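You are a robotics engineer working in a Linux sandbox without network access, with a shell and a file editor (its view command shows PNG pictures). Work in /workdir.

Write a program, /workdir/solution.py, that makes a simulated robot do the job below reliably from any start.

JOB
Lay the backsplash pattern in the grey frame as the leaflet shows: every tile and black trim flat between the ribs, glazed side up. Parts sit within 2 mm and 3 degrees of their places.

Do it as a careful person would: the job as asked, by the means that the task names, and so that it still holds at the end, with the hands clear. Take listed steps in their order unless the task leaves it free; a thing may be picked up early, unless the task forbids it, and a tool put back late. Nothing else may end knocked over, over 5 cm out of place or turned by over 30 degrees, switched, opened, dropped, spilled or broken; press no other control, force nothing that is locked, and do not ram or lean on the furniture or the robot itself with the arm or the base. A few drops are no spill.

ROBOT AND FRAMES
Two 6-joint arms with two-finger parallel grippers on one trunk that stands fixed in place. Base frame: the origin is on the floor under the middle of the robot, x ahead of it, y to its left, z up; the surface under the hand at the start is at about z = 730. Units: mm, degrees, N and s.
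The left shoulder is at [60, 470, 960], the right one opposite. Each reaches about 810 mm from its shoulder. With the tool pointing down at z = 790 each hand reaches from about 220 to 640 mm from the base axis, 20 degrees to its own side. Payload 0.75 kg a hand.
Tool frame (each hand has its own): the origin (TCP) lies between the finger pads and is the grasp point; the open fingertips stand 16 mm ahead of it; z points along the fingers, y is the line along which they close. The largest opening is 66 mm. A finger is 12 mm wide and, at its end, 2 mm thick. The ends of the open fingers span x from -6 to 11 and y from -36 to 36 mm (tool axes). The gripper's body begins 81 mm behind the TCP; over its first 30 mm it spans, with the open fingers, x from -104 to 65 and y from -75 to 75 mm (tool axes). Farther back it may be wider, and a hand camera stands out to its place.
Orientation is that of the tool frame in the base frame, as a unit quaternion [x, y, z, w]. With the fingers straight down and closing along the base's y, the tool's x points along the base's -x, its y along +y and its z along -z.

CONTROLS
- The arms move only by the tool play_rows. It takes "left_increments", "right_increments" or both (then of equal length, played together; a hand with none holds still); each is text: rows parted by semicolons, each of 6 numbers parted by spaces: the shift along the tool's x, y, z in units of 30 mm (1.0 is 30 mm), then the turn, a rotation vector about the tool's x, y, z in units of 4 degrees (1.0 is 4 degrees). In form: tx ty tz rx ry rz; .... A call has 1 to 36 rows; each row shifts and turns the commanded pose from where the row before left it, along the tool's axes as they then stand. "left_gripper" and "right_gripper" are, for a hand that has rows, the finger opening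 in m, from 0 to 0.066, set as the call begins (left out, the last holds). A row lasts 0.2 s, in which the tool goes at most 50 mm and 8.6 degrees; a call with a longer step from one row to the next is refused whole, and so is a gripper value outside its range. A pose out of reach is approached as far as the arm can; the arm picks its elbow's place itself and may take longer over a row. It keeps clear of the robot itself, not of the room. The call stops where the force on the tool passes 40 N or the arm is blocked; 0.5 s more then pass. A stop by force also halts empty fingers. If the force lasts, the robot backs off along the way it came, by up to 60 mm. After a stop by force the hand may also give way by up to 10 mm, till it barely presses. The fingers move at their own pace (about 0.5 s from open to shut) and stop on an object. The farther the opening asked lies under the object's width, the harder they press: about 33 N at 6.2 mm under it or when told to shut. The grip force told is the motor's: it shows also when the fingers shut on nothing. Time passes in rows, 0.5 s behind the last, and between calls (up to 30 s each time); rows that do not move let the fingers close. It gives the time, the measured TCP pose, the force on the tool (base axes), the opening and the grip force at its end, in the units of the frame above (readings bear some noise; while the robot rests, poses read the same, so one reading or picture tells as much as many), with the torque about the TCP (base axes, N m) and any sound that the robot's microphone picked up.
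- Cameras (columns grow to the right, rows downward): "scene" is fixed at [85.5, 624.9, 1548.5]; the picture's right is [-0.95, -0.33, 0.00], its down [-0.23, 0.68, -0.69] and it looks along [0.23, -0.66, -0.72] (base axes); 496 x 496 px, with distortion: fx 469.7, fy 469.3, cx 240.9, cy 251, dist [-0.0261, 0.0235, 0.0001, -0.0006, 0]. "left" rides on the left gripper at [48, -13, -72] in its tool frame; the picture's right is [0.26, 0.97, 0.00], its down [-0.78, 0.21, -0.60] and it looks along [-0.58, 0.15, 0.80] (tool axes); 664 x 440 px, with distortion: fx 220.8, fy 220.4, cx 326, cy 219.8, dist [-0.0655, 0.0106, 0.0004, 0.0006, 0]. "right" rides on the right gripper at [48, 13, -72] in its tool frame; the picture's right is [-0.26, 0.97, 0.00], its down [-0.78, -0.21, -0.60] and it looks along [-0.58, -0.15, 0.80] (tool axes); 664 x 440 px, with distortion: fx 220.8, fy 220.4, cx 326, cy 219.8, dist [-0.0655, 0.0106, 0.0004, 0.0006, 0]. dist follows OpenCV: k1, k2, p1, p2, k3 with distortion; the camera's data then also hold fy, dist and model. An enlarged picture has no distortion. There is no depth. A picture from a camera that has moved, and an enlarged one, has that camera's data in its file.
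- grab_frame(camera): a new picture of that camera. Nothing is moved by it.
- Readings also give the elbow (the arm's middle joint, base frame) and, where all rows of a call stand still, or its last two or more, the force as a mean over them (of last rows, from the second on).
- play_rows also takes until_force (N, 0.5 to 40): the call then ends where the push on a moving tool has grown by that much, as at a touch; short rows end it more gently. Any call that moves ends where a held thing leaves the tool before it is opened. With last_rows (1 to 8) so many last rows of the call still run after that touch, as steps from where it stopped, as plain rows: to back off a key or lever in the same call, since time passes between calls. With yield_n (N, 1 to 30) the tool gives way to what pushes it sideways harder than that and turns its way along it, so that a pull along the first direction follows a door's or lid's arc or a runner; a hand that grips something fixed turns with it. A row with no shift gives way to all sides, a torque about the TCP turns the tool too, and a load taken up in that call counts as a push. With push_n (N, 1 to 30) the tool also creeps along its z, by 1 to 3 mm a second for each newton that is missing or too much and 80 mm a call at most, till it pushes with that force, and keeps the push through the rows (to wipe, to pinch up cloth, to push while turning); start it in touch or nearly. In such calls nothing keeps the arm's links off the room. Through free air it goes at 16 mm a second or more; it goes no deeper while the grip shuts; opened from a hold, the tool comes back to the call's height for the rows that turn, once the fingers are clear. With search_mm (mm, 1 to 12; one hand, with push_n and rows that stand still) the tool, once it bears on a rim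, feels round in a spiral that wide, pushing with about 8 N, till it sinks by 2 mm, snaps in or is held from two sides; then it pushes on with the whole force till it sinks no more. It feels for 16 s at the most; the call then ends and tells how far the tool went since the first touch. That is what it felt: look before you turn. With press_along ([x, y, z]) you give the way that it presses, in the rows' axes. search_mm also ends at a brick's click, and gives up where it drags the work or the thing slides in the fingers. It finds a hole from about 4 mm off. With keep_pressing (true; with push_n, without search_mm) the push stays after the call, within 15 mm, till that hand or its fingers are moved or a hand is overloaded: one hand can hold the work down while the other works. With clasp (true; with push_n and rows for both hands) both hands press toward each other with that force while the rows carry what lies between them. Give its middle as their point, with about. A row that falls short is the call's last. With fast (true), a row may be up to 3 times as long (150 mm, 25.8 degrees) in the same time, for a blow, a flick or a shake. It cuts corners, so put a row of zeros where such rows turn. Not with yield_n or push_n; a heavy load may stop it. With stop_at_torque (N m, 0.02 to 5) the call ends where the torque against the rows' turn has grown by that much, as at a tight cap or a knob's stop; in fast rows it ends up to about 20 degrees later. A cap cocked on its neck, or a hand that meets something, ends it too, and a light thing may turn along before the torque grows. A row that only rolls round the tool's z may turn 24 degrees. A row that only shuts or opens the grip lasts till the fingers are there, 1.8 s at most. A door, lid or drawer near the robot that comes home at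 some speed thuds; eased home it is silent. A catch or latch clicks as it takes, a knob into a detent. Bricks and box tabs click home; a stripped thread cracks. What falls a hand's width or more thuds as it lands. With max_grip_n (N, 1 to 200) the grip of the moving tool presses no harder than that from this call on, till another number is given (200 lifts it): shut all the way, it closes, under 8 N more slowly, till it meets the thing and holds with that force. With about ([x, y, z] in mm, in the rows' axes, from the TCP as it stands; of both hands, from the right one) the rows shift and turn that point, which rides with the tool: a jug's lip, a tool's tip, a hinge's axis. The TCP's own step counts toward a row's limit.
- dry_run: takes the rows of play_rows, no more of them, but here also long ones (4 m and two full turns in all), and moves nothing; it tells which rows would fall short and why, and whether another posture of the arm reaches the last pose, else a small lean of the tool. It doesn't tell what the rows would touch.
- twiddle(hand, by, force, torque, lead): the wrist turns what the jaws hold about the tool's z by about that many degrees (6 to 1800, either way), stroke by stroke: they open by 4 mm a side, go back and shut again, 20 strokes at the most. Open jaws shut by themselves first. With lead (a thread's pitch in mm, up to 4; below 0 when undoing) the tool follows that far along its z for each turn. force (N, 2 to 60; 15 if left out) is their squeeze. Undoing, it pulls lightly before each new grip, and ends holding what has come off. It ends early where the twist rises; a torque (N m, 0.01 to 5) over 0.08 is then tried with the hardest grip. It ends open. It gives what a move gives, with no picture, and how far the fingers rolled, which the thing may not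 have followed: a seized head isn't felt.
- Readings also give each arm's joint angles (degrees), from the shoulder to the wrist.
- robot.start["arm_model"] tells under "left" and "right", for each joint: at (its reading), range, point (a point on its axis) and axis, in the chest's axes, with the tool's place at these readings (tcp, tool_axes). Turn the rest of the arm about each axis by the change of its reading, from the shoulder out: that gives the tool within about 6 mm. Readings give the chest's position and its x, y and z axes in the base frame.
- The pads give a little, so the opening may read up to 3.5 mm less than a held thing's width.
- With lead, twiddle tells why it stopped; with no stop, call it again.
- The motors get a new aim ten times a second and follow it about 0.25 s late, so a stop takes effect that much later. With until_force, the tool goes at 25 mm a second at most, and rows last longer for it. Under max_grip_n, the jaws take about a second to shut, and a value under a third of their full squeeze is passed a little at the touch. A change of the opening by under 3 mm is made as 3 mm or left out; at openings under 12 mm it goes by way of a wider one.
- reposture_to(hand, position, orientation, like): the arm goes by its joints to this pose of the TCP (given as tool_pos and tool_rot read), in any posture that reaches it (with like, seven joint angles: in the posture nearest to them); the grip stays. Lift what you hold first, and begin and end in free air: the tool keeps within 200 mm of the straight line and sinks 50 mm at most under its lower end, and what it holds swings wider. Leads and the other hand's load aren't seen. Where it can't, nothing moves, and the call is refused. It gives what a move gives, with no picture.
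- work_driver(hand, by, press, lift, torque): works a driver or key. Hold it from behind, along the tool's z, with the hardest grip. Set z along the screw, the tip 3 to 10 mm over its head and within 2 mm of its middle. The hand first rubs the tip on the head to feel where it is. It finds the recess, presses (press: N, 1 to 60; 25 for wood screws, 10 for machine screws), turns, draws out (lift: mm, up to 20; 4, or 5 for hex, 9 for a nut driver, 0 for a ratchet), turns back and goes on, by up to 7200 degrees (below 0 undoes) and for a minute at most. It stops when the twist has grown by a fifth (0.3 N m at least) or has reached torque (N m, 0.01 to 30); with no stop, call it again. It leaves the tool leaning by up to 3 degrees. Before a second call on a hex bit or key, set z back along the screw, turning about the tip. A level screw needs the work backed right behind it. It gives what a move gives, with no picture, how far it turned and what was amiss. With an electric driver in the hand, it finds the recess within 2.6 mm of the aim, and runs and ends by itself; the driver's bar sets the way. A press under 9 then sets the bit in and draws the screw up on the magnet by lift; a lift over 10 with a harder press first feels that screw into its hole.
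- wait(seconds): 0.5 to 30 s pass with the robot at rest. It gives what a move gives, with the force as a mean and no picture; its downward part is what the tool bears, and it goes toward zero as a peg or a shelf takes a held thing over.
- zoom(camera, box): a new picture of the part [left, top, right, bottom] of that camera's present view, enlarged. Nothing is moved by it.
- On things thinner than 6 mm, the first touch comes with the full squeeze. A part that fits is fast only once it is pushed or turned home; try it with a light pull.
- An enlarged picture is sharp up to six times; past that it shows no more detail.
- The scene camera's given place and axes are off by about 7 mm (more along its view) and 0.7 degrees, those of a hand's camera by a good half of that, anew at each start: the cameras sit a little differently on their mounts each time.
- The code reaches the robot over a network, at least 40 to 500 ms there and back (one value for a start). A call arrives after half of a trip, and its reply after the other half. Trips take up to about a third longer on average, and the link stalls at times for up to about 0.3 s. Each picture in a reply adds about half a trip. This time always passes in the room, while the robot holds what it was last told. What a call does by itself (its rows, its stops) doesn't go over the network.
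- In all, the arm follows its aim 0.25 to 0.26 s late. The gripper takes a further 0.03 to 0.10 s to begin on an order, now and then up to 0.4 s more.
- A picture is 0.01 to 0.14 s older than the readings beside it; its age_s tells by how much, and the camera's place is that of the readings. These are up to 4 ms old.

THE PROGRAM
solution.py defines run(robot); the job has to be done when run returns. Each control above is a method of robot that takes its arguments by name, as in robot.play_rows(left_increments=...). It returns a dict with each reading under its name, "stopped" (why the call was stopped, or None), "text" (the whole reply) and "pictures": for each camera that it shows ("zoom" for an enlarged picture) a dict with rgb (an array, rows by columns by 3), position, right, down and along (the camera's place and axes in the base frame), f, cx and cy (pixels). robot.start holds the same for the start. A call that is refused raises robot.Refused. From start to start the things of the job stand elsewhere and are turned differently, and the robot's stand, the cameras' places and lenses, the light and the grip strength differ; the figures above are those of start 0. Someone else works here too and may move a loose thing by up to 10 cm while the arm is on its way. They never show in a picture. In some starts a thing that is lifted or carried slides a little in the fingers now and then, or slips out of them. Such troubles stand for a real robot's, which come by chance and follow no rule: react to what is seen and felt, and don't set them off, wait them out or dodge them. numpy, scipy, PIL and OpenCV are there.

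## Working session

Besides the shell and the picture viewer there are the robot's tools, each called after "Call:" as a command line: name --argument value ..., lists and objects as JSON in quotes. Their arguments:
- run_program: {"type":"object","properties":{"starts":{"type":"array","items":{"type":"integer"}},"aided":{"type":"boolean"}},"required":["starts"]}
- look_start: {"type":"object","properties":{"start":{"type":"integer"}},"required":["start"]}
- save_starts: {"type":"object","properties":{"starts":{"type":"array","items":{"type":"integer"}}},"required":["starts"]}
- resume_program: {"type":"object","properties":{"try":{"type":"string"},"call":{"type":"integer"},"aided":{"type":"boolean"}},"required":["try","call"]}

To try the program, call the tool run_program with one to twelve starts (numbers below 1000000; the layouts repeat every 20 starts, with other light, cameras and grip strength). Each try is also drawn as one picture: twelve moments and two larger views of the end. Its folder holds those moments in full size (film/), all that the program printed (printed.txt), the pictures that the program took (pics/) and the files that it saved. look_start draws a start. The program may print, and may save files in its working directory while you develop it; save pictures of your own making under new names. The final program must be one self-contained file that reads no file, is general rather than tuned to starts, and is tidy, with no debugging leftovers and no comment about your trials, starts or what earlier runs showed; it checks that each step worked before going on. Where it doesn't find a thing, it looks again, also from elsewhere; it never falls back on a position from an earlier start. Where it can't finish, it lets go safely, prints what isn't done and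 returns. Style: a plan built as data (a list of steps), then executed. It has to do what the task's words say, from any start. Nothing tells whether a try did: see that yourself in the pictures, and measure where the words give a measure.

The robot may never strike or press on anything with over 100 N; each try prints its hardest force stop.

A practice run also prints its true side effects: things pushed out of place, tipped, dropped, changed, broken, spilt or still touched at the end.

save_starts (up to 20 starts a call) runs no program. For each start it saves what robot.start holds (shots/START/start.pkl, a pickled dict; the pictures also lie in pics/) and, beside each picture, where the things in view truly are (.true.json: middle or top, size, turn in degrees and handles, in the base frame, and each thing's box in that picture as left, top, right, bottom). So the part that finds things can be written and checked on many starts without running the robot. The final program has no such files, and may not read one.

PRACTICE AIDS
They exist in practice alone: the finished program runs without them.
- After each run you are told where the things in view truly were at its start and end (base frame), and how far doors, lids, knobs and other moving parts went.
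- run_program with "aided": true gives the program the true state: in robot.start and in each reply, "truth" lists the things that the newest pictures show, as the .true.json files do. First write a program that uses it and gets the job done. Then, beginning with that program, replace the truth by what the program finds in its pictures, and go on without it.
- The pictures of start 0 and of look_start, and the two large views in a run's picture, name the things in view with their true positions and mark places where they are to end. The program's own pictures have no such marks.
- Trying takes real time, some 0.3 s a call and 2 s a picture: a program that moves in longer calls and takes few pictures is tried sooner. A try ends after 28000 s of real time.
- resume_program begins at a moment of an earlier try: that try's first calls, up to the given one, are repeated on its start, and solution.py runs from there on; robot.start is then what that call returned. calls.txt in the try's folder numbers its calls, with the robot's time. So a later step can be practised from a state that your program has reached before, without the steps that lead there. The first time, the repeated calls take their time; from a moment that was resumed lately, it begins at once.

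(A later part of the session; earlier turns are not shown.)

```bash
cd /workdir/dev/src; cat 47_frame.py 50_plan.py
```

```text
def frame_edges(view, pose, parts):
    """The ribs and the laid tiles' outlines, for the frame at about this pose in the camera."""
    laid = [replace(part, pose=inv(view.from_base) @ pose @ part.seat) for part in parts if part.place]
    loose = [part.solid(view) for part in parts if not part.place]
    hidden = view.covered(loose)
    return [Edges(RIB_POINTS, RIB_DIRECTIONS, view.light, ridge_response,
                  view.covered(loose + [part.solid(view, 1.0) for part in laid]), slop=0.15),
            *(replace(edges, slop=0.5) for part in laid if not part.is_trim
              for edges in part_edges(view, part, pose @ part.seat, hidden, laid, part.seat))]


def rough_frame(view, pose, prior, parts, seed):
    """Finds the frame roughly: bluer than the board round it, with dark grooves along its ribs, and by its tiles."""
    hidden = view.covered([part.solid(view) for part in parts if not part.place])
    laid = [replace(part, pose=part.seat) for part in parts if part.place]
    warmth = colour_planes(view.shades)[..., 0]
    cool, warm = np.percentile(warmth[~hidden], (8, 60))
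    coolness = np.tanh(((cool + warm) / 2 - warmth) * 8) * ~hidden
    inner, outer = (sample_lines(rectangle(FRAME_SIZE[0] + grow, FRAME_SIZE[1] + grow, z), 16, 4)[0]
                    for grow, z in ((-14, 0), (24, BOARD_Z - FLOOR_Z)))
    bare = RIB_POINTS[::3] - (0, 0, 3)
    for part in laid:
        bare = bare[~part.contains(bare, 3)]
    middle = bare[::4]
    rim = (np.vstack([inner, middle, outer]), np.repeat([0.02, 0.01, -0.03], [len(inner), len(middle), len(outer)]))
    faces = {}
    for part in laid:
        spots = sample_lines(rectangle(*part.size[:2] - 8), 30.0, 3.0)[0]
        faces[part.colour] = [*faces.get(part.colour, []), *apply(part.pose, spots)]
    near_fingers = cv2.dilate(hidden.astype(np.uint8), np.ones((7, 7), np.uint8)) > 0
    stages = []
    for width, blur, share in ((1, 4, 0.3), (0.5, 4, 0.5), (0.25, 3, 1), (0.12, 2, 1), (0.06, 1.5, 1), (0.03, 1.2, 1)):
        grooves = np.clip(blurred(view.light, 2.5 * blur) - blurred(view.light, blur), -0.04, 0.04) * ~near_fingers
        glazes = [(blurred(view.glaze(colour)[..., 1] * ~hidden, blur), np.array(spots), 0.06)
                  for colour, spots in faces.items()]
        stages.append((width, [(blurred(coolness, blur), *rim), (grooves, bare, share), *glazes]))
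    return search(view, pose, prior, stages, seed)


def fit_frame(view, pose, prior, parts):
    """The frame's pose in the camera. Where its edges do not match at once, it is searched for."""
    fits = [fit_edges(view, pose, prior, frame_edges(view, pose, parts), (6, 4, 3, 3, 3))]
    wider = prior + spread(3, 3, 2, 0.5, 0.5, 0.7)
    for seed in range(4):
        if fits[-1].support > 0.75 or fits[0].visible < 60:
            break
        start = rough_frame(view, pose, wider, parts, seed)
        fits.append(fit_edges(view, start, wider, frame_edges(view, start, parts), (4, 3, 3, 3), pose))
    return max(fits, key=lambda fit: fit.agreeing)


class Calibration:
    """A Kalman filter over the frame's pose and both arms' joint offsets and camera mounts."""

    def __init__(self, arms):
        self.arms = arms
        self.frame_state = np.array([480.0, 20.0, FLOOR_Z, 0.0])
        self.doubt_all(70)

    def doubt_all(self, shift):
        self.covariance = spread(shift, shift, 2, 5, *([2.0] * 6 + [0.3] * 6) * 2)

    @property
    def frame(self):
        return motion(*self.frame_state[:3], rz=self.frame_state[3])

    def adjust(self, change):
        self.frame_state += change[:4]
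        for arm, part in zip(self.arms.values(), change[4:].reshape(2, 12)):
            arm.offsets += part[:6]
            arm.mount_error += part[6:]

    def loosen(self, shift, turn):
        """Allows that the frame has moved by about this much."""
        self.covariance[:4, :4] += spread(shift, shift, 0, turn)

    def predict(self, view):
        """The frame's pose in the camera, and its derivative by the filter's state."""
        pose, columns = view.from_base @ self.frame, []
        for change in np.eye(len(self.covariance)) * 0.01:
            self.adjust(change)
            columns.append(twist(inv(pose) @ view.from_base @ self.frame) / 0.01)
            self.adjust(-change)
        return pose, np.transpose(columns)

    def expect(self, view):
        pose, slopes = self.predict(view)
        return pose, slopes @ self.covariance @ slopes.T + spread(0.5, 0.5, 0.5, 0.1, 0.1, 0.1)

    def update(self, view, fit):
        noise = inv(fit.information + 1e-4 * np.eye(6)) * 4 + spread(0.3, 0.3, 0.3, 0.07, 0.07, 0.07)
        total = np.zeros(len(self.covariance))
        for _ in range(3):
            pose, slopes = self.predict(view)
            gain = self.covariance @ slopes.T @ inv(slopes @ self.covariance @ slopes.T + noise)
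            change = gain @ (twist(inv(pose) @ fit.pose) + slopes @ total) - total
            self.adjust(change)
            total += change
        self.covariance -= gain @ slopes @ self.covariance
        self.covariance = (self.covariance + self.covariance.T) / 2 + spread(0, 0, 0, 0, *([0.02] * 6 + [0] * 6) * 2)



# ---------------------------------------------------------------- choosing grips

HAND_BULK = np.vstack([box_corners((-100, 65), (-75, 75), (-81, -111)), box_corners((-45, 45), (-95, 95), (-115,)),
                       box_corners((-50, 50), (-50, 50), (-HAND,))])
HAND_UNDERSIDE = np.vstack([box_corners(np.linspace(-104, 65, 8), (-75, -55, -30, 0, 30, 55, 75), (-81,)),
                            box_corners(np.linspace(-104, 65, 8), (-75, 75), (-98,)),
                            box_corners((-45, -15, 15, 45), (-95, 95), (-115,))])
FINGER_OUTSIDE = np.array([corner + height * np.array(edge) for height in (0, 6, 14)
                           for corner, edge in ((TIP_OUTER, EDGE_OUTER), (TIP_FAR + (0, 1.7, 0), (-0.37, 0.44, -1)))])
FINGER_SHANK = np.vstack([box_corners((-20, 30), (26,), (-55,)),
                          [TIP_OUTER + height * EDGE_OUTER for height in (22, 34, 46, 58)]])
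# The robot keeps its hands in front of its chest, and their low parts in front of its base.
CHEST_FRONT, BASE_FRONT, BASE_TOP = 125.0, 183.0, 840.0
PICK_HOVER, LAY_HOVER, CARRY_CLEARANCE = 32.0, 16.0, 14.0
# A shove starts with the middle of the fingertips this far from the part, and touches it after the run-up.
SHOVE_START, RUN_UP = 12.0, 7.0
LEANS = (0, 8, 16, 22, 27, 31, 35, 38)
STAND_UP_ROLLS = (60, 57, 54, 52)
HANDOVER_COST, RETRY_COST = 40.0, 25.0
LINE_OF_SIGHT = np.array([-0.2, 0.0, 0.98])


def both_fingers(points, opening):
    return np.vstack([on_finger(points, sign, opening) for sign in (1, -1)])


def clear_of_trunk(arm, pose, opening=FULL_OPENING, margin=0.0):
    if min(pose[0, 3], pose[0, 3] - HAND * pose[0, 2]) > BASE_FRONT + 160 + margin:
        return True
    as_read = forward(arm.side, arm.joints_for(pose))
    low = apply(as_read, np.vstack([both_fingers(np.vstack([FINGER_SHANK, FINGER_OUTSIDE]), opening), HAND_UNDERSIDE]))
    return (apply(as_read, HAND_BULK)[:, 0].min() > CHEST_FRONT + margin
            and not np.any((low[:, 0] < BASE_FRONT + margin) & (low[:, 2] < BASE_TOP)))


def viewpoint(arm, target, distance, yaws, slant):
    """A pose within reach from which the camera sees the target in the clear part of its picture, with the hand at
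    about one of these yaws and leaning by about the slant. It backs off as far as it must to stay above the parts."""
    bearing = np.degrees(np.arctan2(*(target - shoulder(arm.side))[1::-1]))
    options = [(abs(lean - slant) + abs(wrap(bearing - yaw)) * (0.1 + 0.5 * swing), yaw + swing * wrap(bearing - yaw), lean)
               for yaw in yaws for lean in range(-20, 55, 5) for swing in (0, 0.25, 0.5, 0.75, 1)]
    for _, yaw, lean in sorted(options):
        pose = tool_pose(target, yaw, lean) @ motion(*-camera_mount(arm.side)[:3, 3] - distance * LINE_OF_SIGHT)
        lacking = max(0.0, FLOOR_Z + 45 - apply(pose, [TIP, *HAND_UNDERSIDE])[:, 2].min())
        pose = pose @ motion(*lacking / (pose[2, :3] @ LINE_OF_SIGHT) * LINE_OF_SIGHT)
        if arm.reaches(pose, 4) and clear_of_trunk(arm, pose, margin=30):
            return pose
    return None


@dataclass(frozen=True)
class Grip:
    """Where the fingers come down at a part: the tool's lean along the part and its roll across it, how far off the
    middle and how deep the fingertips are, and their opening."""
    lean: float
    roll: float
    offset: float
    depth: float
    opening: float
    cost: float

    @cached_property
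    def tool(self):
        """The tool's pose in the part's."""
        pose = motion(rx=self.roll) @ tool_pose((0, 0, 0), lean=self.lean)
        (x, y, _), lowest = apply(pose, TIP), apply(pose, [TIP_NEAR, TIP_FAR])[:, 2].min()
        return shifted(pose, (self.offset - x, -y, -lowest - self.depth))


def pinches(part, leans, rolls, offsets, depths, rooms):
    """Grips across the part's width, which come down wider than it by the room."""
    return [Grip(lean, roll, offset, depth, part.size[1] + room,
                 lean + 2 * abs(roll) + 0.25 * abs(offset) + 400 / depth ** 2 + 5 * (14 - room))
            for lean, roll, offset, depth, room in itertools.product(leans, rolls, offsets, depths, rooms)]


def laying_grips(part):
    """Shallow grips, which keep the fingers above the ribs and the laid tiles."""
    return pinches(part, LEANS, (0,), (0, -30) if part.is_trim else (0,), (6.5 if part.is_trim else 5.0,), (14,))


def fetching_grips(part):
    """Grips for merely moving a part, also one that lies close to the robot or to other parts."""
    offsets = (0, 12, -12) if part.shape == "square" else (0, 25, -25)
    depths = (6.0,) if part.fallen else (11.0, 6.5) if part.is_trim else (8.0, 5.0, 3.5)
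    rolls = (10, -10, 15, -15, 20, -20, 26, -26) if part.is_trim else ()
    return (pinches(part, LEANS, (0,), offsets, depths, (14, 8))
            + pinches(part, (0, 16, 27), rolls, (0,), depths[-1:], (8,)))


def shoving_grips(part, half_length, sign):
    """The fingertips behind a part that is to go along its x (sign 1) or against it; for a tile they are spread."""
    depths, opening = ((part.size[2] / 2 + 1,), 0.0) if part.is_trim else ((7.0, 3.5), 20.0)
    return [Grip(sign * lean, roll, -sign * (half_length + SHOVE_START), depth, opening,
                 abs(lean - 20) / 2 + abs(roll) + 400 / depth ** 2)
            for lean in (-10, 0, 10, 20, 30) for roll in ((0, 12, -12, 24, -24) if part.is_trim else (0,))
            for depth in depths]


@dataclass
class Entry:
    """How a part enters its place: tipped, one corner first, and then drawn toward that corner of the ribs."""
    seat: np.ndarray
    toward: np.ndarray
    roll: float
    pitch: float
    slack: np.ndarray

    @property
    def direction(self):
        """Toward which corner of the frame the part is drawn."""
        return tuple(np.round(self.seat[:2, :2] @ self.toward))

    def corner(self, part):
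        return part.size * (*self.toward / 2, -1)

    def pose(self, part, gap):
        """The part's pose in the frame with its low corner this far from home: along, across and above."""
        corner = self.corner(part)
        return (self.seat @ motion(*corner + np.multiply(gap, (*-self.toward, 1)), -self.toward[1] * self.roll,
                                   self.toward[0] * self.pitch) @ motion(*-corner))


def tipped(upright, side, roll):
    """The pose of a fallen trim that is rolled this far toward standing at the upright pose."""
    _, width, height = SIZES["long trim"]
    return upright @ motion(0, side * width / 2, -height, rx=side * roll) @ motion(0, side * height / 2, width)


@dataclass
class Step:
    """What one arm does with a part, which is turned so against its grip: lay it by an entry, put it down at a pose,
    stand it up at a pose, or shove it by a distance."""
    cost: float
    arm: Arm
    part: Part
    grip: Grip
    turn: float
    action: str = None
    target: object = None


def cheapest(steps, count=None):
    return sorted((step for step in steps if step.cost < np.inf), key=lambda step: step.cost)[:count]


class Planner:
    """Chooses arms and grips that are within reach and clear of everything, for the parts as they lie."""

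    def __init__(self, arms, frame, parts, failures):
        self.arms, self.frame, self.parts, self.failures = list(arms.values()), frame, parts, failures

    def others(self, part):
        return [other for other in self.parts if other is not part]

    def headroom(self, points):
        """How far the lowest of these points is above the board and the ribs."""
        return (points[:, 2] - np.where(over_frame(self.frame, points), self.frame[2, 3] + RIB_HEIGHT, BOARD_Z)).min()

    def strain(self, arm, part, pose, grip, laying=False):
        """How awkward the grip is with the part at this pose; infinite if it is out of reach or not clear."""
        tool = pose @ grip.tool
        joints = arm.joints_for(tool)
        if not (within_limits(joints, 1) and arm.reaches(raised(tool, PICK_HOVER), 0.5)
                and clear_of_trunk(arm, tool, grip.opening)):
            return np.inf
        body = apply(tool, HAND_UNDERSIDE)
        tips = [both_fingers(FINGER_OUTSIDE, width) for width in (min(part.size[1], grip.opening), grip.opening)]
        if self.headroom(body) < 8 or self.headroom(apply(tool, np.vstack(tips))) < (-4 if laying else 1):
            return np.inf
        fingers = apply(tool, np.vstack([both_fingers(FINGER_SHANK, part.size[1]), *([] if laying else tips)]))
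        lowest = body[:, 2].min()
        for other in self.others(part):
            near = norm(other.pose[:2, 3] - tool[:2, 3]) < other.size[0] / 2 + 90
            if near and other.contains(fingers, 1).any() or lowest < other.pose[2, 3] + 25 and other.contains(body, 6).any():
                return np.inf
        _, lift, elbow, _, _, spin = joints
        return abs(spin) / 15 + max(0.0, 55 - elbow) + 2 * max(0.0, lift - 64)

    def takes(self, arm, part, pose, grips, turns=None):
        """The ways in which the arm can come down at the part if it lies at this pose, the cheapest first."""
        return cheapest(Step(grip.cost + RETRY_COST * self.failures[arm.side, grip]
                             + self.strain(arm, part, pose @ motion(rz=turn), grip), arm, part, grip, turn)
                        for grip in grips for turn in turns or part.turns)

    def fetches(self, arm, part):
        """The ways to take the part as it lies, each with the best depth and opening."""
        steps = self.takes(arm, part, part.pose, fetching_grips(part))
        return cheapest({(step.grip.lean, step.grip.roll, step.grip.offset, part.fallen and step.turn): step
                         for step in steps[::-1]}.values())

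    def entries(self, part, place):
        """The ways into a place, with their costs. A trim is laid sticking out over the rib at one end."""
        length, width, height = SIZES[place.shape]
        laid = [other for other in self.parts if other.place]
        for turn, end, side in itertools.product(part.turns, (1, -1), (1, -1)):
            seat, toward = place.pose @ motion(rz=turn), np.array([end, side])

            def taken(xs, ys):
                spots = apply(self.frame @ seat, box_corners(xs, ys, (6 - height,)))
                return any(other.contains(spots).any() for other in laid)

            low_side, high_side = (taken((-length / 4, length / 4), (sign * (width / 2 + 8),)) for sign in (side, -side))
            high_end = taken((-end * (length / 2 + 8),), (0,))
            if not part.is_trim:
                slack = np.array([1.5 if high_end else 3.5, 3.0 - high_side])
                for roll in (10, 13, 17, 21)[high_side:]:
                    yield (1.5 * (roll - 10) + 15 * high_end + 130 * low_side,
                           Entry(seat, toward, roll, np.degrees(3.8 / length), slack))
            elif seat[:2, 1] @ seat[:2, 3] * side < 0 and not high_end:
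                for roll, out in itertools.product((12, 15, 18, 22), (18, 0.2 * length, 0.35 * length)):
                    yield (2 * (roll - 12) + 0.1 * out + 6 * (end < 0),
                           Entry(seat, toward, roll, np.degrees(RIB_HEIGHT / (length - out)), np.array([out, 4.0])))

    def ways_in(self, arm, part, place):
        """For each grip with which this arm can lay the part: the cost of the best entry, the grip and that entry."""
        entries = sorted(((cost + RETRY_COST * self.failures[arm.side, entry.direction], entry)
                          for cost, entry in self.entries(part, place)), key=first)
        ways = []
        for grip in laying_grips(part):
            best = (np.inf, grip, None)
            for cost, entry in entries:
                if cost < best[0]:
                    cost += self.strain(arm, part, self.frame @ entry.pose(part, (*entry.slack, 0)), grip, laying=True)
                    best = min(best, (cost, grip, entry), key=first)
            ways.append(best)
        return sorted((way for way in ways if way[0] < np.inf), key=lambda way: way[0] + way[1].cost)

    def lays(self, arm, part, pose, ways):
        """The steps that take the part from this pose into its place."""
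        return cheapest(replace(step, cost=step.cost + cost + norm((pose - self.frame)[:2, 3]) / 100,
                                action="lay", target=entry)
                        for cost, grip, entry in ways for step in self.takes(arm, part, pose, [grip]))

    def rests_on_board(self, part):
        """Free poses on the board in which the part can stand: a little farther out, or beside the frame."""
        upright = replace(part, fallen=0)
        spots = [motion(part.pose[0, 3] + shift, part.pose[1, 3], rz=heading(part.pose)) for shift in (40, 30, 20, 60, 90)]
        spots += [self.frame @ motion(-45, sign * y) for y in (215, 250, 290, 330) for sign in (1, -1) if part.fallen]
        for spot in spots:
            pose = raised(spot, BOARD_Z + upright.size[2] - spot[2, 3])
            surroundings = apply(pose, upright.grid(8))
            if (on_board(self.frame, surroundings).all() and not over_frame(self.frame, surroundings).any()
                    and not any(other.spans(surroundings).any() for other in self.others(part))):
                yield 0, pose

    def rests(self, part, arms):
        """Poses in which the part stands firm and level on the ribs and the laid tiles. Each comes with a cost, for
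        how much of its outline would not show against tiles of its own colour."""
        others, upright = self.others(part), replace(part, fallen=0)
        support = np.vstack([apply(self.frame, RIB_POINTS), *(apply(other.pose, other.grid(-3)) for other in others)])
        obstacles = [other for other in others if other.is_trim or not other.place]
        size, surroundings = upright.size, upright.grid(12)
        rim = sample_lines(rectangle(*size[:2] + 12), 8.0, 0.0)[0]
        yaws, step = ((0, 90), 24) if part.is_trim else (range(0, 90 if part.shape == "square" else 180, 15), 12)
        spots = [self.frame @ motion(x, y, rz=yaw)
                 for x in range(-72, 73, step) for y in range(-120, 121, step) for yaw in yaws]
        for spot in sorted(spots, key=lambda spot: max(norm(spot[:2, 3] - shoulder(arm.side)[:2]) for arm in arms)):
            below = apply(inv(spot), support)
            margins = (np.abs(below[:, :2]) - size[:2] / 2).max(1)
            height = below[margins < 12, 2].max(initial=0.0)
            firm = below[(margins < -1) & (below[:, 2] > height - 2), :2].astype(np.float32)
            if len(firm) < 3 or cv2.pointPolygonTest(cv2.convexHull(firm), (0.0, 0.0), True) < min(8, size[1] / 5):
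                continue
            blended = sum(other.spans(apply(spot, rim)).mean() for other in others if other.colour == part.colour)
            if (blended < 0.4 and on_board(self.frame, apply(spot, rim)).all()
                    and not any(other.spans(apply(spot, surroundings)).any() for other in obstacles)):
                yield 80 * blended, raised(spot, height + size[2])

    def handovers(self, fetches, taker, ways):
        """Steps that fetch a part and put it down, farther out on the board or on the frame, for the taker to lay."""
        giver, part, best = fetches[0].arm, fetches[0].part, []
        rests = itertools.chain(self.rests_on_board(part), self.rests(part, (giver, taker)))
        for count, (rest_cost, rest) in enumerate(rests):
            if count > (60 if best else 300):
                break
            for lay, fetch in itertools.product(self.lays(taker, part, rest, ways)[:1], fetches):
                cost = HANDOVER_COST + rest_cost + fetch.cost + lay.cost
                if not (best and best[0].cost < cost + 5):
                    best = cheapest(best + [
                        replace(fetch, cost=cost + put.cost, action="put_down", target=rest @ motion(rz=put.turn))
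                        for put in self.takes(giver, part, rest, [replace(fetch.grip, roll=0, cost=0)])], 1)
        return best

    def stand_ups(self, part):
        """Steps that take a fallen trim to a level spot and roll it upright there."""
        best = []
        for arm in self.arms:
            fetches, rests = self.fetches(arm, part)[:12], [*self.rests(part, [arm]), *self.rests_on_board(part)]
            for (_, rest), turn, fetch, roll in itertools.product(rests, (0, 180), fetches, STAND_UP_ROLLS):
                cost, upright = fetch.cost + 6 * (STAND_UP_ROLLS[0] - roll), rest @ motion(rz=turn)
                if not (best and best[0].cost < cost + 10):
                    pose = tipped(upright, -part.fallen if fetch.turn else part.fallen, roll)
                    cost += self.strain(arm, part, pose, replace(fetch.grip, roll=0), laying=True)
                    best = cheapest(best + [replace(fetch, cost=cost, action="stand_up", target=(upright, roll))], 1)
        return best

    def shoves(self, part, way, distance):
        """Steps that shove the part this far, at this angle to its length."""
        steps = []
        for arm, sign in itertools.product(self.arms, (1, -1)):
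            turn = (way + 90 - 90 * sign) % 360
            grips = shoving_grips(part, part.size[way // 90 % 2] / 2, sign)
            goal = part.pose @ motion(rz=turn) @ motion(sign * (RUN_UP + distance))
            steps += [replace(step, cost=step.cost + self.strain(arm, part, goal, step.grip, laying=True),
                              action="shove", target=sign * distance)
                      for step in self.takes(arm, part, part.pose, grips, [turn])]
        return cheapest(steps)

    def shoves_home(self, part, place):
        """Steps for a part that is nearly in its place: a shove from the side on which it rides on a rib. Once
        its other side is down between the ribs, it is pushed until it stops."""
        offsets = part.offsets_from(self.frame @ place.pose)
        if part.fallen or np.any(np.abs(offsets) > ((150, 4, 12) if part.is_trim else (9, 9, 9))):
            return []
        options = []
        for way in (0, 180) if part.is_trim else (0, 90, 180, 270):
            ahead = motion(rz=way)[:3, 0]
            leading = part.corners()[::2] @ ahead > 0
            distance = -(offsets @ ahead).mean()
            options.append((distance + offsets[~leading, 2].mean() - offsets[leading, 2].mean(), way,
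                            distance + (PLAY + 3 if offsets[leading, 2].min() < 3 else 1)))
        return self.shoves(part, *max(options)[1:])

    def shoves_clear(self, part):
        """Steps that shove a part, which no grip fits, away from what hems it in."""
        if any(self.fetches(arm, part) for arm in self.arms):
            return []
        for distance, way in itertools.product((15, 30, 50), (0, 90, 180, 270)):
            goal = part.pose @ motion(*distance * motion(rz=way)[:3, 0])
            if (not any(other.contains(apply(goal, part.grid(-2, -4))).any() for other in self.others(part))
                    and self.headroom(apply(goal, part.grid(-2, -part.size[2]))) > -RIB_HEIGHT - 3
                    and any(self.takes(arm, part, goal, fetching_grips(part)[:12]) for arm in self.arms)):
                steps = self.shoves(part, way, distance + 2)
                if steps:
                    return steps
        return []

    def steps(self, parts, place):
        """Steps that bring one of these parts nearer to this place, the cheapest first."""
        upright = [part for part in parts if not part.fallen]
        if not upright:
            return cheapest(step for part in parts for step in self.stand_ups(part))
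        ways = {arm: self.ways_in(arm, upright[0], place) for arm in self.arms}
        steps = [step for arm in self.arms for part in upright for step in self.lays(arm, part, part.pose, ways[arm])]
        for giver in self.arms:
            takers = [arm for arm in self.arms if ways[arm] and all(
                HANDOVER_COST + ways[arm][0][0] + ways[arm][0][1].cost + 10 < step.cost for step in steps)]
            nearest = sorted(upright, key=lambda part: abs(norm(part.pose[:3, 3] - shoulder(giver.side)) - 450))
            fetches = takers and next(filter(None, (self.fetches(giver, part) for part in nearest)), None)
            for taker in takers if fetches else ():
                steps += self.handovers(fetches, taker, ways[taker][:3])
        return cheapest(steps)

    def next_step(self, place):
        """The best step toward filling a place, or None. A stray part comes first, as it may be in the way."""
        loose = [part for part in self.parts if part.kind == place.kind and not part.place]
        loose = [part for part in loose if not any(other.contains(apply(part.pose, part.grid(-4, 6))).any()
                                                   for other in self.others(part))] or loose
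        strays = [part for part in loose if part.stray]
        choices = [*((self.shoves_home, part, place) for part in strays if self.failures["shove"] < 3),
                   (self.steps, strays, place), *((self.shoves_clear, part) for part in strays),
                   (self.steps, loose, place), *((self.shoves_clear, part) for part in loose)]
        return next((step for options, *arguments in choices for step in options(*arguments)), None)
```

```bash
cd /workdir/dev/src; cat 60_cell.py
```

```text
# ---------------------------------------------------------------- looking

FLOOR_SPOTS = box_corners(np.arange(-1.5, 2) * GRID, np.arange(-2.5, 3) * GRID, (0,))
# The views for the calibration: the arm, the point of the frame, the distance and the hand's yaw. The first comes
# again at the end, which shows whether the frame has stayed where it was.
CALIBRATION_VIEWS = [(side, (x, y * sign, 0), distance, yaw * sign) for side, sign in SIDES.items()
                     for x, y, distance, yaw in ((-40, 40, 200, -10), (-20, 70, 170, -70), (-60, 20, 150, 10))]
CALIBRATION_VIEWS += CALIBRATION_VIEWS[:1]
# Where the cameras look for loose parts, from the frame's middle: first the likely spots, then the whole board.
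LIKELY_SPOTS = [(-110, 340), (-60, 250), (30, 330), (-170, -40), (-110, -340), (-60, -230), (10, -360)]
BOARD_SPOTS = list(itertools.product((-180, -60, 60), range(-420, 421, 105)))
# How far a seated part's corners may seem to be from their places: along, across and in height.
SEATED_TILE, SEATED_TRIM = (PLAY + 0.9, PLAY + 0.9, 2.4), (PLAY + 1.3, PLAY + 1.3, 2.8)


class Failure(Exception):
    """A step that did not work."""


class Cell:
    """The robot, and what it knows about the frame and the parts."""

    def __init__(self, robot):
        self.robot = robot
        self.arms = {side: Arm(robot, side) for side in SIDES}
        self.calibration = Calibration(self.arms)
        self.parts = []
        self.first_frame = None

    @property
    def frame(self):
        return self.calibration.frame

    @property
    def laid(self):
        return [part for part in self.parts if part.place]

    @property
    def missing(self):
        return Counter(place.kind for place in PLACES) - Counter(part.kind for part in self.parts)

    def others(self, part):
        return [other for other in self.parts if other is not part]

    def look(self, arm, tag=""):
        view = View(arm, self.robot.grab_frame(camera=arm.side)["pictures"][arm.side])
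        snap(self, arm, tag)  # DEV
        return view

    def travel(self, arm, goal, **options):
        stopped = arm.travel(goal, **options)
        if stopped:
            raise Failure(f"the {arm.side} arm stopped on its way: {stopped}")

    def use(self, side):
        """This arm, with the other one out of its way."""
        for other in self.arms.values():
            if other.side != side and norm((other.pose - parking(other.side))[:3, 3]) > 30:
                self.travel(other, parking(other.side))
        return self.arms[side]

    def look_at(self, target, distance, yaws=(0,), side=None, slant=0):
        """A picture of this point, by the given or else the nearer arm; None if neither can get a view of it."""
        for arm in sorted(self.arms.values(), key=lambda arm: (arm.side != side, norm(target - shoulder(arm.side)))):
            pose = viewpoint(arm, target, distance, yaws, slant)
            if pose is not None:
                self.travel(self.use(arm.side), pose, opening=FULL_OPENING)
                return self.look(arm, "at")
        return None

    def see_frame(self, view, doubt=0.0):
        """The frame's pose in this picture, which also corrects the calibration. None if the frame is not where
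        it is expected, or not within about doubt of there."""
        if view is None:
            return None
        pose, prior = self.calibration.expect(view)
        fit = fit_frame(view, pose, prior + spread(doubt, doubt, 0, 0, 0, doubt / 5), self.parts)
        say("frame", view.arm.side, fit.agreeing, fit.visible, "moved", twist(inv(pose) @ fit.pose))  # DEV
        surprise = np.abs(twist(inv(pose) @ fit.pose)[[0, 1, 5]])
        excess = (surprise - 3 * np.sqrt(np.diag(prior)[[0, 1, 5]])).max()
        if fit.support < 0.65 or fit.agreeing < 60 or not doubt and excess > (3 if norm(pose[:3, 3]) < 330 else 0):
            return None
        if excess > 0:
            self.calibration.loosen(norm(surprise[:2]), surprise[2])
        self.calibration.update(view, fit)
        for part in self.laid:
            part.pose = self.frame @ part.seat
        return inv(view.from_base) @ fit.pose

    def find_frame(self):
        """Searches for the frame from high above, in case it has been moved."""
        for spot in ((-20, 0, 0), (-20, 90, 0), (-20, -90, 0), (-100, 0, 0)):
            if self.see_frame(self.look_at(apply(self.frame, spot), 300), doubt=50) is not None:
                return
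        raise Failure("the frame is not to be found")

    def measure(self, view, frame, part, doubt):
        """Corrects a part's pose by a picture, against the frame's pose in it if that is known. Returns the doubt
        that is left, or None if the picture does not show the part."""
        correction = np.eye(4) if frame is None else frame @ inv(self.frame)
        fit = view and locate(view, part, doubt, self.others(part), view.from_base @ correction)
        if fit is None:
            return None
        view_error = spread(0.4, 0.4, 0.3, 0.1, 0.1, 0.1) * (1 if frame is not None else 16)
        return inv(inv(doubt) + fit.information / 4) + view_error

    def inspect(self, part, doubt, side=None, slants=(15, 50)):
        """Measures a part from close by, from above and aslant. Returns the doubt that is left."""
        left = None
        for slant in slants:
            view = self.look_at(part.pose[:3, 3], 120 + 0.22 * part.size[0], part.view_yaws, side, slant)
            now = self.measure(view, self.see_frame(view), part, doubt if left is None else left)
            left = left if now is None else now
        if left is None:
            raise Failure("the part is not where it should be")
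        return left

    def confirm_seat(self, part, place, doubt):
        """Whether the part, as measured, lies flat in its place. If so, it counts as laid."""
        seat = part.nearest_turn(self.frame @ place.pose)
        say("SEAT", place.name, np.abs(part.offsets_from(seat)).max(0), twist(inv(seat) @ part.pose), np.sqrt(np.diag(doubt)), truth(self, part, place.pose))  # DEV
        if part.fallen or np.any(np.abs(part.offsets_from(seat)) > (SEATED_TRIM if part.is_trim else SEATED_TILE)):
            return False
        error = twist(inv(seat) @ part.pose)
        x, y, *_, yaw = error - doubt[:, 2:5] @ np.linalg.solve(doubt[2:5, 2:5], error[2:5])
        part.pose = seat @ motion(*np.clip((x, y), -PLAY, PLAY), rz=yaw)
        part.place, part.seat = place, inv(self.frame) @ part.pose
        return True

    def check_seat(self, part, place, view=None, side=None, along=0.0):
        """Looks whether a part lies flat in its place; if it does not, the part's pose is known afterwards.
        A tile may be cleared by a picture at hand. The part may be off by about so much along its length."""
        doubt = spread(3 + along, 3, 2.5, 0.1, 0.9, 1.2) if part.is_trim else spread(2 + along, 2, 2, 3, 3, 2)
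        frame, expected = self.see_frame(view), part.pose
        left = None if frame is None else self.measure(view, frame, part, doubt)
        if left is not None and max(left[0, 0], left[1, 1]) < 2.5 and self.confirm_seat(part, place, left):
            return True
        part.pose = expected
        return self.confirm_seat(part, place, self.inspect(part, doubt, side))

    def calibrate_by(self, side, spot, distance, yaw):
        view = self.look_at(apply(self.frame, spot), distance, (yaw,), side)
        seen = self.see_frame(view) is not None
        if seen and view.arm.grey is None:
            floor = view.project(apply(view.from_base @ self.frame, FLOOR_SPOTS))
            view.arm.grey = np.median(view.at(view.rgb, floor[~view.at(view.covered(), floor)]), 0)
        return seen

    def calibrate(self):
        """Finds the frame, and from its ribs how the arms and their cameras truly stand."""
        views = [View(arm, self.robot.start["pictures"][side]) for side, arm in self.arms.items()]
        for view in views:
            view.arm.mount_error = twist(camera_mount(view.arm.side) @ locate_fingers(view).pose)
        seen = inv(views[0].from_base) @ fit_frame(views[0], *self.calibration.expect(views[0]), []).pose
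        self.calibration.frame_state[:2] = seen[:2, 3]
        self.calibration.doubt_all(20)
        for arm in self.arms.values():
            arm.reposture(parking(arm.side))
        for _ in range(4):
            if all(self.calibrate_by(*view) for view in CALIBRATION_VIEWS):
                self.first_frame = seen
                return
            self.calibration.doubt_all(20)
            self.find_frame()
        raise Failure("the views of the frame do not agree")

    def discover(self, view, stray):
        """Takes note of those missing parts that lie in this picture. What does not stand on the bare board, or has
        strayed, is looked at closely."""
        for fallen, shape, colour in itertools.product((0, 1), SIZES, GLAZES):
            wanted = (colour, shape) in self.missing and (colour == "black" or not fallen)
            for part in guesses(view, Part(colour, shape, None, fallen), self.frame, self.parts) if wanted else ():
                spot = part.pose[:3, 3]
                if part.kind not in self.missing or not (on_board(self.frame, spot) or on_board(self.first_frame, spot)):
                    continue
                doubt = bed(part, self.frame, self.parts)
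                fit = locate(view, part, doubt, self.parts, view.from_base)
                if fit and is_new(view, part, fit, self.frame, self.parts):
                    part.stray = bool(stray or fallen or part.pose[2, 3] > BOARD_Z + part.size[2] + 3)
                    with suppress(Failure):
                        if part.stray:
                            self.inspect(part, doubt)
                        say("   found", part.colour, part.shape, part.fallen, twist(part.pose))  # DEV
                        self.parts.append(part)

    def survey(self, lost=None):
        """Looks over the board until every part is accounted for, first of all where this one was lost."""
        spots = [apply(self.frame, (*spot, 0)) for spot in LIKELY_SPOTS + BOARD_SPOTS]
        looks = []
        if lost:
            near = np.array([*lost.pose[:2, 3], FLOOR_Z])
            spots.sort(key=lambda spot: norm(spot - near))
            looks = [(near, distance, lost.view_yaws) for distance in (240, 340)]
        for look in looks + [(spot, 330, yaws) for yaws in ((0,), (90, -90)) for spot in spots]:
            view = self.missing and self.look_at(*look)
            if view:
                self.discover(view, stray=lost is not None)
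        say("survey missing", dict(self.missing), len(self.parts))  # DEV

    def look_for(self, part):
        """Forgets where a part was, and finds the frame and the part anew."""
        self.parts.remove(part)
        self.find_frame()
        self.survey(lost=part)
```

```bash
cd /workdir/dev/src; cat 70_hand.py 80_run.py; cat ../e30.py ../dbg.py ../mk.sh ../res.sh
```

```text
# ---------------------------------------------------------------- handling

class Hand:
    """An arm at work on one step toward filling a place."""

    def __init__(self, cell, step, place, failures):
        self.cell, self.step, self.part, self.place, self.failures = cell, step, step.part, place, failures
        self.arm = cell.use(step.arm.side)
        self.frame, self.origin, self.in_tool = cell.frame, None, None

    def work(self):
        part = self.part
        if not part.stray and (part.is_trim or self.step.action == "shove"):
            self.cell.inspect(part, spread(10, 8, 1, 0.1, 0.1, 3), self.arm.side, slants=(0,))
        part.pose = part.pose @ motion(rz=self.step.turn)
        part.fallen *= -1 if self.step.turn == 180 else 1
        getattr(self, self.step.action)()

    @property
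    def holds(self):
        return abs(self.arm.opening - (self.part.size[1] - 1)) < 2.5 + abs(self.step.grip.roll) / 8

    def tool_for(self, pose):
        return pose @ inv(self.in_tool)

    def grasp(self, height=0.0):
        return self.part.pose @ motion(z=height) @ self.step.grip.tool

    def follow(self):
        if self.in_tool is not None:
            self.part.pose = self.arm.pose @ self.in_tool

    def move(self, *waypoints, **options):
        stopped = self.arm.move(*waypoints, **options)
        self.follow()
        if stopped:
            raise Failure(f"the {self.arm.side} arm stopped: {stopped}")

    def carry(self, goal):
        """Carries the part just above all that lies on the board."""
        tops = [apply(other.pose, other.corners())[:, 2].max() for other in self.cell.others(self.part)]
        load = np.vstack([apply(self.in_tool, self.part.corners()), HAND_UNDERSIDE])
        try:
            self.cell.travel(self.arm, goal, height=max(tops) + CARRY_CLEARANCE, load=load)
        finally:
            self.follow()

    def approach(self):
        """Comes down toward the part, measuring it on the way. A trim is too narrow to show how far away it is, so
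        the frame beside it is measured too."""
        cell, part = self.cell, self.part
        cell.travel(self.arm, self.grasp(PICK_HOVER), opening=max(self.step.grip.opening, part.size[1] + 8))
        for height, shift in ((PICK_HOVER, 8), (12, 3)):
            if height < PICK_HOVER:
                self.move(self.grasp(height))
            view = cell.look(self.arm, "pick")
            if part.is_trim or part.stray:
                cell.see_frame(view)
            doubt = spread(3, shift, 0.6, 0.1, 0.15, 2) if part.is_trim else spread(shift, shift, 3, *[0.7 + part.stray] * 2, 3)
            fit = fit_part(view, part, view.from_base @ part.pose, doubt, cell.others(part))
            say("part", fit.agreeing, fit.visible, "moved", twist(inv(view.from_base @ part.pose) @ fit.pose), fit.information[0, 0].round())  # DEV
            if fit.support > 0.55 and fit.agreeing >= 20:
                part.pose = inv(view.from_base) @ fit.pose
            elif height == PICK_HOVER or fit.visible > 40:
                raise Failure("the part is no longer where it was seen")

    def come_down(self):
        self.part.stray = True
        self.arm.settle(self.grasp(), (2.5, 1.2, 2.0))
        say("grasp miss", twist(inv(self.grasp()) @ self.arm.pose))  # DEV
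        if not self.arm.is_at(self.grasp(), (5.0, 2.5, 4.0)):
            self.failures[self.arm.side, self.step.grip] += 1
            raise Failure("the fingers did not come down beside the part")

    def pick(self):
        arm = self.arm
        self.approach()
        self.come_down()
        arm.grip(0)
        if not self.holds:
            self.failures[arm.side, self.step.grip] += 1
            raise Failure("the fingers did not get hold of the part")
        held, self.origin = inv(arm.pose) @ self.part.pose, arm.pose
        self.in_tool = motion(held[0, 3], 0, held[2, 3], ry=np.degrees(np.arctan2(-held[0, 2], -held[2, 2]))) @ DOWN
        self.move(raised(arm.pose, 25))
        self.see_held(self.cell.look(arm, "lifted"))

    def see_held(self, view):
        """Corrects how the part sits between the fingers."""
        doubt = spread(1, 0.7, 0.3, 0.7, 0.7, 0.7) if self.part.is_trim else spread(3, 0.7, 2, 1, 3, 1)
        fit = fit_part(view, self.part, view.from_tool @ self.in_tool, doubt, self.cell.others(self.part))
        say("held", fit.agreeing, fit.visible, "moved", twist(inv(view.from_tool @ self.in_tool) @ fit.pose), self.arm.opening)  # DEV
        if fit.support > 0.5:
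            self.in_tool = inv(view.from_tool) @ fit.pose
        self.follow()

    def look(self, tag="", at_part=True):
        """Measures the frame, and the held part in the same picture; false if the frame does not show in it."""
        if not self.holds:
            raise Failure("the part has left the fingers")
        view = self.cell.look(self.arm, tag)
        if at_part:
            self.see_held(view)
        frame = self.cell.see_frame(view)
        self.frame = self.cell.frame if frame is None else frame
        self.follow()
        return frame is not None

    def release(self):
        self.arm.grip(self.part.size[1] + (10 if self.part.is_trim else 8))
        self.in_tool = None
        self.arm.move(raised(self.arm.pose, 35), step=12, learn=0)

    def let_go(self):
        """After a failure: puts back what is still held, and comes clear."""
        if self.in_tool is not None and self.holds:
            with suppress(Failure):
                self.carry(raised(self.origin, LAY_HOVER))
                self.move(self.origin, step=6, learn=0)
        if self.in_tool is None:
            self.arm.move(raised(self.arm.pose, 3), learn=0)
        self.release()

    def set_down(self, pose):
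        """Takes the part and lowers it until it stands at this pose."""
        self.pick()
        self.carry(raised(self.tool_for(pose), LAY_HOVER))
        self.look("rest")
        self.arm.settle(raised(self.tool_for(pose), 6), (3.0, 2.0, 1.5), tries=2)
        self.move(raised(self.tool_for(pose), -1.5), learn=0, step=3)

    def put_down(self):
        self.set_down(self.step.target)
        self.release()
        self.part.pose = self.step.target

    def stand_up(self):
        """Sets a fallen trim on its edge, nearly upright, and draws the loosened fingers off, which tips it over."""
        arm, part, (upright, roll) = self.arm, self.part, self.step.target
        self.set_down(tipped(upright, part.fallen, roll))
        arm.grip(part.size[1] + 4)
        self.in_tool, away = None, -part.fallen * upright[:3, 1]
        self.move(*(shifted(arm.pose, away * out + (0, 0, up)) for out, up in ((10, 1), (40, 25))), step=2.5, learn=0)
        part.pose, part.fallen = upright, 0
        self.cell.inspect(part, spread(6, 6, 1, 0.1, 0.1, 3), arm.side, slants=(0,))

    def shove(self):
        """Pushes the part along with the fingertips, and looks where it has got to."""
        cell, arm, part, distance = self.cell, self.arm, self.part, self.step.target
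        ahead = part.pose[:3, 0] * np.sign(distance)
        self.failures["shove"] += 1
        cell.travel(arm, self.grasp(PICK_HOVER), opening=self.step.grip.opening)
        cell.see_frame(cell.look(arm, "shove"))
        self.come_down()
        end = shifted(self.grasp(), ahead * (abs(distance) + RUN_UP))
        self.move(shifted(end, -ahead * min(abs(distance), 12)), step=5, learn=0)
        self.move(end, step=2, learn=0)
        say("shoved", twist(inv(end) @ arm.pose)[:3], arm.lead)  # DEV
        self.move(shifted(arm.pose, -4 * ahead), shifted(arm.pose, (0, 0, 35) - 8 * ahead), step=8, learn=0)
        part.pose = shifted(part.pose, ahead * abs(distance)) @ motion(rz=-self.step.turn)
        seat = part.nearest_turn(cell.frame @ self.place.pose)
        if norm((part.pose - seat)[:3, 3]) < 12:
            part.pose = seat
            cell.check_seat(part, self.place, side=arm.side, along=abs(distance) / 6)
        else:
            cell.inspect(part, spread(10, 10, 3, 0.1 if part.is_trim else 4, 2, 8), arm.side)

    def tool_at(self, gap):
        return self.tool_for(self.frame @ self.step.target.pose(self.part, gap))

    def gap(self):
        """How far the part is from home in its corner of the ribs: along, across and above."""
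        entry = self.step.target
        corner = entry.corner(self.part)
        edge = np.array([corner, corner * (-1, 1, 1)])
        gaps = (apply(inv(self.frame @ entry.seat) @ self.part.pose, edge) - edge) * (*-entry.toward, 1)
        if self.part.is_trim:
            return gaps.mean(0) - (0, 0, self.part.size[0] / 2 * np.radians(entry.pitch))
        return np.array([gaps[0, 0], gaps[:, 1].max(), gaps[:, 2].min()])

    def land(self):
        """Lowers the part beside its corner of the ribs."""
        slack = self.step.target.slack
        self.arm.settle(self.tool_at((*slack, 9)), (1.5, 2.0, 0.8), tries=3)
        self.follow()
        say("gap above", self.gap())  # DEV
        self.move(self.tool_at((*slack, 0.5)), step=4, learn=0)
        self.look("landed", at_part=not self.part.is_trim)
        say("gap landed", self.gap(), twist(inv(self.frame @ self.step.target.pose(self.part, (0, 0, 0))) @ self.part.pose)[3:], self.arm.lead)  # DEV

    def insert_tile(self):
        """Lands a tile and slides it home in small steps, barely touching. True once a picture shows it there."""
        self.land()
        home, urge = np.array([0.5, 0.5, 2.2]), np.zeros(3)
        for _ in range(10):
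            gap = self.gap()
            if gap[:2].min() < -3:
                return False
            if np.all(gap < home):
                self.look("seated")
                say("gap seated", self.gap())  # DEV
                if np.all(self.gap() < home + 0.3) and self.gap()[:2].min() > -3:
                    return True
                continue
            apart = gap > home
            aim = np.where(apart, np.maximum(gap - 3, -0.7) - urge, np.clip(gap, -1.3, 0) - 0.2)
            aim[2] = min(0.8 - urge[2], max(gap[2], -1) + 0.5)
            if gap[2] > 4 and urge[2] < 2:
                aim[:2] = np.clip(gap[:2], 1.2, self.step.target.slack)
            self.move(self.tool_at(aim), step=3, learn=0)
            stuck = apart & (self.gap() > gap - 0.4)
            urge = np.where(stuck, np.minimum(urge + 0.8, 3.2), urge * apart / 2)
            home += 0.15 * stuck
            say("gap", self.gap(), "aimed", aim, twist(inv(self.frame @ self.step.target.pose(self.part, gap)) @ self.part.pose)[3:], self.arm.lead)  # DEV
        return False

    def insert_trim(self):
        """Lands a trim and draws it across, against the inner rib. True if it has sunk in there."""
        along = self.step.target.slack[0]
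        self.move(self.tool_at((*self.step.target.slack, LAY_HOVER + 14)))
        self.land()
        for across, height in ((-3, -1), (-4.5, -2), (-6, -2)):
            self.move(self.tool_at((along, 2, height)), self.tool_at((along, across, height)), step=1.5, learn=0)
            say("gap across", self.gap(), twist(inv(self.frame @ self.step.target.seat) @ self.part.pose), self.arm.lead)  # DEV
            home = -2.5 < self.gap()[1] < 2.2 and self.gap()[2] < 2.2
            if home:
                break
        self.arm.relax()
        return home

    def lookout(self):
        """The tool's pose above the place. A trim is held farther in, where it stands out against the tiles."""
        along, across = self.step.target.slack
        if not self.part.is_trim:
            return self.tool_at((along, across, LAY_HOVER))
        poses = [self.tool_at((along, inward, LAY_HOVER + 18)) for inward in (-40, -25, 0)]
        return next((pose for pose in poses if self.arm.reaches(pose, 1) and clear_of_trunk(self.arm, pose, 14)), poses[-1])

    def lay(self):
        """Puts the part into its place, lets go and looks how it lies."""
        cell, part, entry = self.cell, self.part, self.step.target
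        self.pick()
        for attempt in range(2):
            if part.is_trim or not attempt:
                self.carry(self.lookout())
                if not self.look("hover"):
                    raise Failure("the frame is no longer where it was seen")
            if self.insert_trim() if part.is_trim else self.insert_tile():
                break
        self.release()
        self.failures[self.arm.side, entry.direction] += 1
        self.failures["shove"] = 0
        if part.is_trim:
            part.pose = cell.frame @ replace(entry, roll=0).pose(part, (entry.slack[0], 0, 0))
            cell.check_seat(part, self.place, side=self.arm.side, along=4)
        else:
            part.pose = cell.frame @ entry.seat
            cell.check_seat(part, self.place, cell.look(self.arm, "laid"), self.arm.side)


# ---------------------------------------------------------------- the plan

def fill(cell, place):
    """Brings a part to this place, and starts afresh from whatever goes wrong on the way."""
    failures, trouble = Counter(), "it does not lie flat"
    for _ in range(16):
        step = Planner(cell.arms, cell.frame, cell.parts, failures).next_step(place)
        if step is None:
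            raise Failure("there is no such part within reach")
        g = step.grip; say("STEP", place.name, step.action, step.arm.side, f"{g.lean}/{g.roll}/{g.offset}/{g.depth}", "call", cell.robot.n, (step.target.toward, step.target.roll, round(heading(step.target.seat)), step.target.slack[0]) if step.action == "lay" else step.target if step.action == "shove" else "")  # DEV
        hand = Hand(cell, step, place, failures)
        try:
            hand.work()
        except (Failure, cell.robot.Refused) as failure:
            trouble = str(failure)
            print(f"{place.name}: {trouble}")
            hand.let_go()
            cell.look_for(step.part)
        if step.part.place:
            return
    raise Failure(trouble)


def check_pattern(cell):
    """Looks at every laid part once more, and lays again any that is out of its place."""
    for place in PLACES:
        part = next(part for part in cell.parts if part.place == place)
        part.place = None
        try:
            cell.check_seat(part, place, None if part.is_trim else cell.look_at(part.pose[:3, 3], 140))
        except Failure:
            cell.look_for(part)
        if not part.place:
            fill(cell, place)


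PLAN = [("find the frame", Cell.calibrate, ()),
        ("find the parts", Cell.survey, ()),
        *((f"lay the {place.name}", fill, (place,)) for place in PLACES),
        ("check the pattern", check_pattern, ())]


def run(robot):
    cell = Cell(robot)
    for number, (name, action, arguments) in enumerate(PLAN):
        try:
            action(cell, *arguments)
            checkpoint(cell, number)  # DEV
        except (Failure, robot.Refused) as failure:
            print(f"Could not {name}: {failure}. Not done: {', '.join(step[0] for step in PLAN[number:])}.")
            break
    for arm in cell.arms.values():
        arm.travel(parking(arm.side))

_carry=Hand.carry;DROPPED=set();RNG=[];P_TILE,P_TRIM=0.3,0.6
def carry(self,goal):
    if not RNG: RNG.append(np.random.default_rng(int(self.cell.robot.start['pictures']['left']['rgb'].sum())))
    if self.place.name not in DROPPED and RNG[0].random()<(P_TRIM if self.part.is_trim else P_TILE):
        DROPPED.add(self.place.name);self.cell.robot.drop=(self.arm.side,RNG[0].random(),self.part.size[1]+14)
    _carry(self,goal)
Hand.carry=carry
def main(robot):
    cell=Cell(robot);bad=0
    for number,(name,action,arguments) in enumerate(PLAN):
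        try:
            action(cell,*arguments);checkpoint(cell,number)
        except (Failure,robot.Refused) as f:
            print('Could not',name,f);bad+=1
            if bad>2: break
        except StopIteration: break
    for arm in cell.arms.values(): arm.travel(parking(arm.side))

# ---- development harness (not part of the final program)
import pickle as _pk, time as _tm, traceback as _tb, copy as _cp
np.set_printoptions(precision=2,suppress=True,linewidth=200)
import builtins as _b, re as _re
_F=[]
def print(*a):
    if not _F: _F.append(open('dbg.txt','w',buffering=1))
    _F[0].write(_re.sub(r'np.float\d+','',' '.join(map(str,a)))+'\n')
class Logged:
    drop=None
    def __init__(s,robot,n0=0):
        s._r=robot;s.start=robot.start;s.Refused=robot.Refused;s.log=[('start',{},s._strip(robot.start),0)];s.n=n0;s.last=robot.start
    def _strip(s,r):
        r=dict(r)
        if r.get('pictures'): r['pictures']={k:{a:b for a,b in p.items() if a!='rgb'} for k,p in r['pictures'].items()}
        return r
    def __getattr__(s,name):
        if name.startswith('_'): raise AttributeError(name)
        def f(**kw):
            if name=='play_rows' and s.drop:
                (side,frac,op),s.drop=s.drop,None;key=side+'_increments';rows=kw[key].split(';');k=int(frac*(len(rows)-2))+1
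                if len(rows)>2:
                    r=f(**{**kw,key:';'.join(rows[:k])})
                    if r['stopped']: return r
                    r=dict(f(**{key:';'.join(rows[k:k+2]),side+'_gripper':min(op,66)/1000}));r['stopped']='INJECTED drop';return r
            t=_tm.time();s.n+=1;r=getattr(s._r,name)(**kw);s.log.append((name,dict(kw),s._strip(r),_tm.time()-t))
            if 'left_tool_pos' in r: s.last=r
            if r.get('stopped'): print('   [stopped]',r['stopped'])
            return r
        return f
    def __reduce__(s): return (dict,())
NOTES=[]
def note(robot,tag,**kw): NOTES.append(dict(n=robot.n,tag=tag,**_cp.deepcopy(kw)))
main=run
def run(robot):
    r=Logged(robot);t=_tm.time()
    try: main(r)
    except Exception: print(_tb.format_exc())
    _b.print('calls',r.n,'s',round(_tm.time()-t));print('calls',r.n,'real s',round(_tm.time()-t),'robot s',r.last['time_s'])
    _pk.dump((r.log,NOTES),open('log.pkl','wb'))
def say(*a): print('  ',*a)
def snap(cell,arm,tag):
    note(cell.robot,tag,side=arm.side,off=arm.offsets,me=arm.mount_error,grey=arm.grey,frame=cell.frame,cov=cell.calibration.covariance,
         parts=[(p.colour,p.shape,p.pose,p.place and p.place.name,p.seat,p.fallen,p.stray) for p in cell.parts])
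def truth(cell,part,cellpose):
    t=next((l[2]['truth'] for l in cell.robot.log[::-1] if l[2].get('truth')),None)
    if not t or part.is_trim: return ''
    f=[x for l in cell.robot.log for x in l[2].get('truth') or [] if 'frame' in x['name']][-1]
    F=motion(*f['centre'][:2],754,rz=wrap(f['yaw']+90,180));C=F@cellpose
    c=[x for x in t if 'tile' in x['name']]
    if not c: return 'no truth'
    x=min(c,key=lambda x:norm(np.subtract(x['centre'][:2],C[:2,3])))
    return f"TRUE {apply(inv(C),x['centre'])+(0,0,6)} yaw {wrap(x['yaw']-heading(C),90):.0f} tilt {x['tilt']} frame {f['centre'][:2]} {f['yaw']}"
def checkpoint(cell,name):
    _pk.dump(dict(n=cell.robot.n,arms={h:{k:v for k,v in a.__dict__.items() if k!='robot'} for h,a in cell.arms.items()},fs=cell.calibration.frame_state,cov=cell.calibration.covariance,
      parts=[(p.colour,p.shape,p.pose,p.place and p.place.name,p.seat,p.fallen,p.stray) for p in cell.parts]),open(f'cp_{name}.pkl','wb'));print('checkpoint',name,'call',cell.robot.n)
def restore(robot,path):
    d=_pk.load(open(path,'rb'));robot.start=_pk.load(open('/workdir/shots/0/start.pkl','rb'));c=Cell(robot);pl={p.name:p for p in itertools.chain(*LEAFLET)}
    for h,a in d['arms'].items(): c.arms[h].__dict__.update(a)
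    c.calibration.frame_state=d['fs'];c.calibration.covariance=d['cov'];c.parts=[Part(a,b,p,*r,place=pl.get(n),seat=s) for a,b,p,n,s,*r in d['parts']];c.first_frame=c.frame
    for a in c.arms.values():
        a.adrift=True
    return c
#!/bin/sh
# dev build: sources + harness + experiment
cd /workdir/dev; cat src/[0-9]*.py dbg.py "$@" > ../solution.py; python3 -c "import ast;ast.parse(open('../solution.py').read())"
#!/bin/sh
# ./res.sh TRY K : build a program that goes on from checkpoint K of that try
cd /workdir/dev; echo "RESUME='/workdir/runs/$1/cp_$2.pkl'" > /tmp/r.py; ./mk.sh /tmp/r.py ${3:-e10.py}; grep "checkpoint $2 " ../runs/$1/*.txt -h
```

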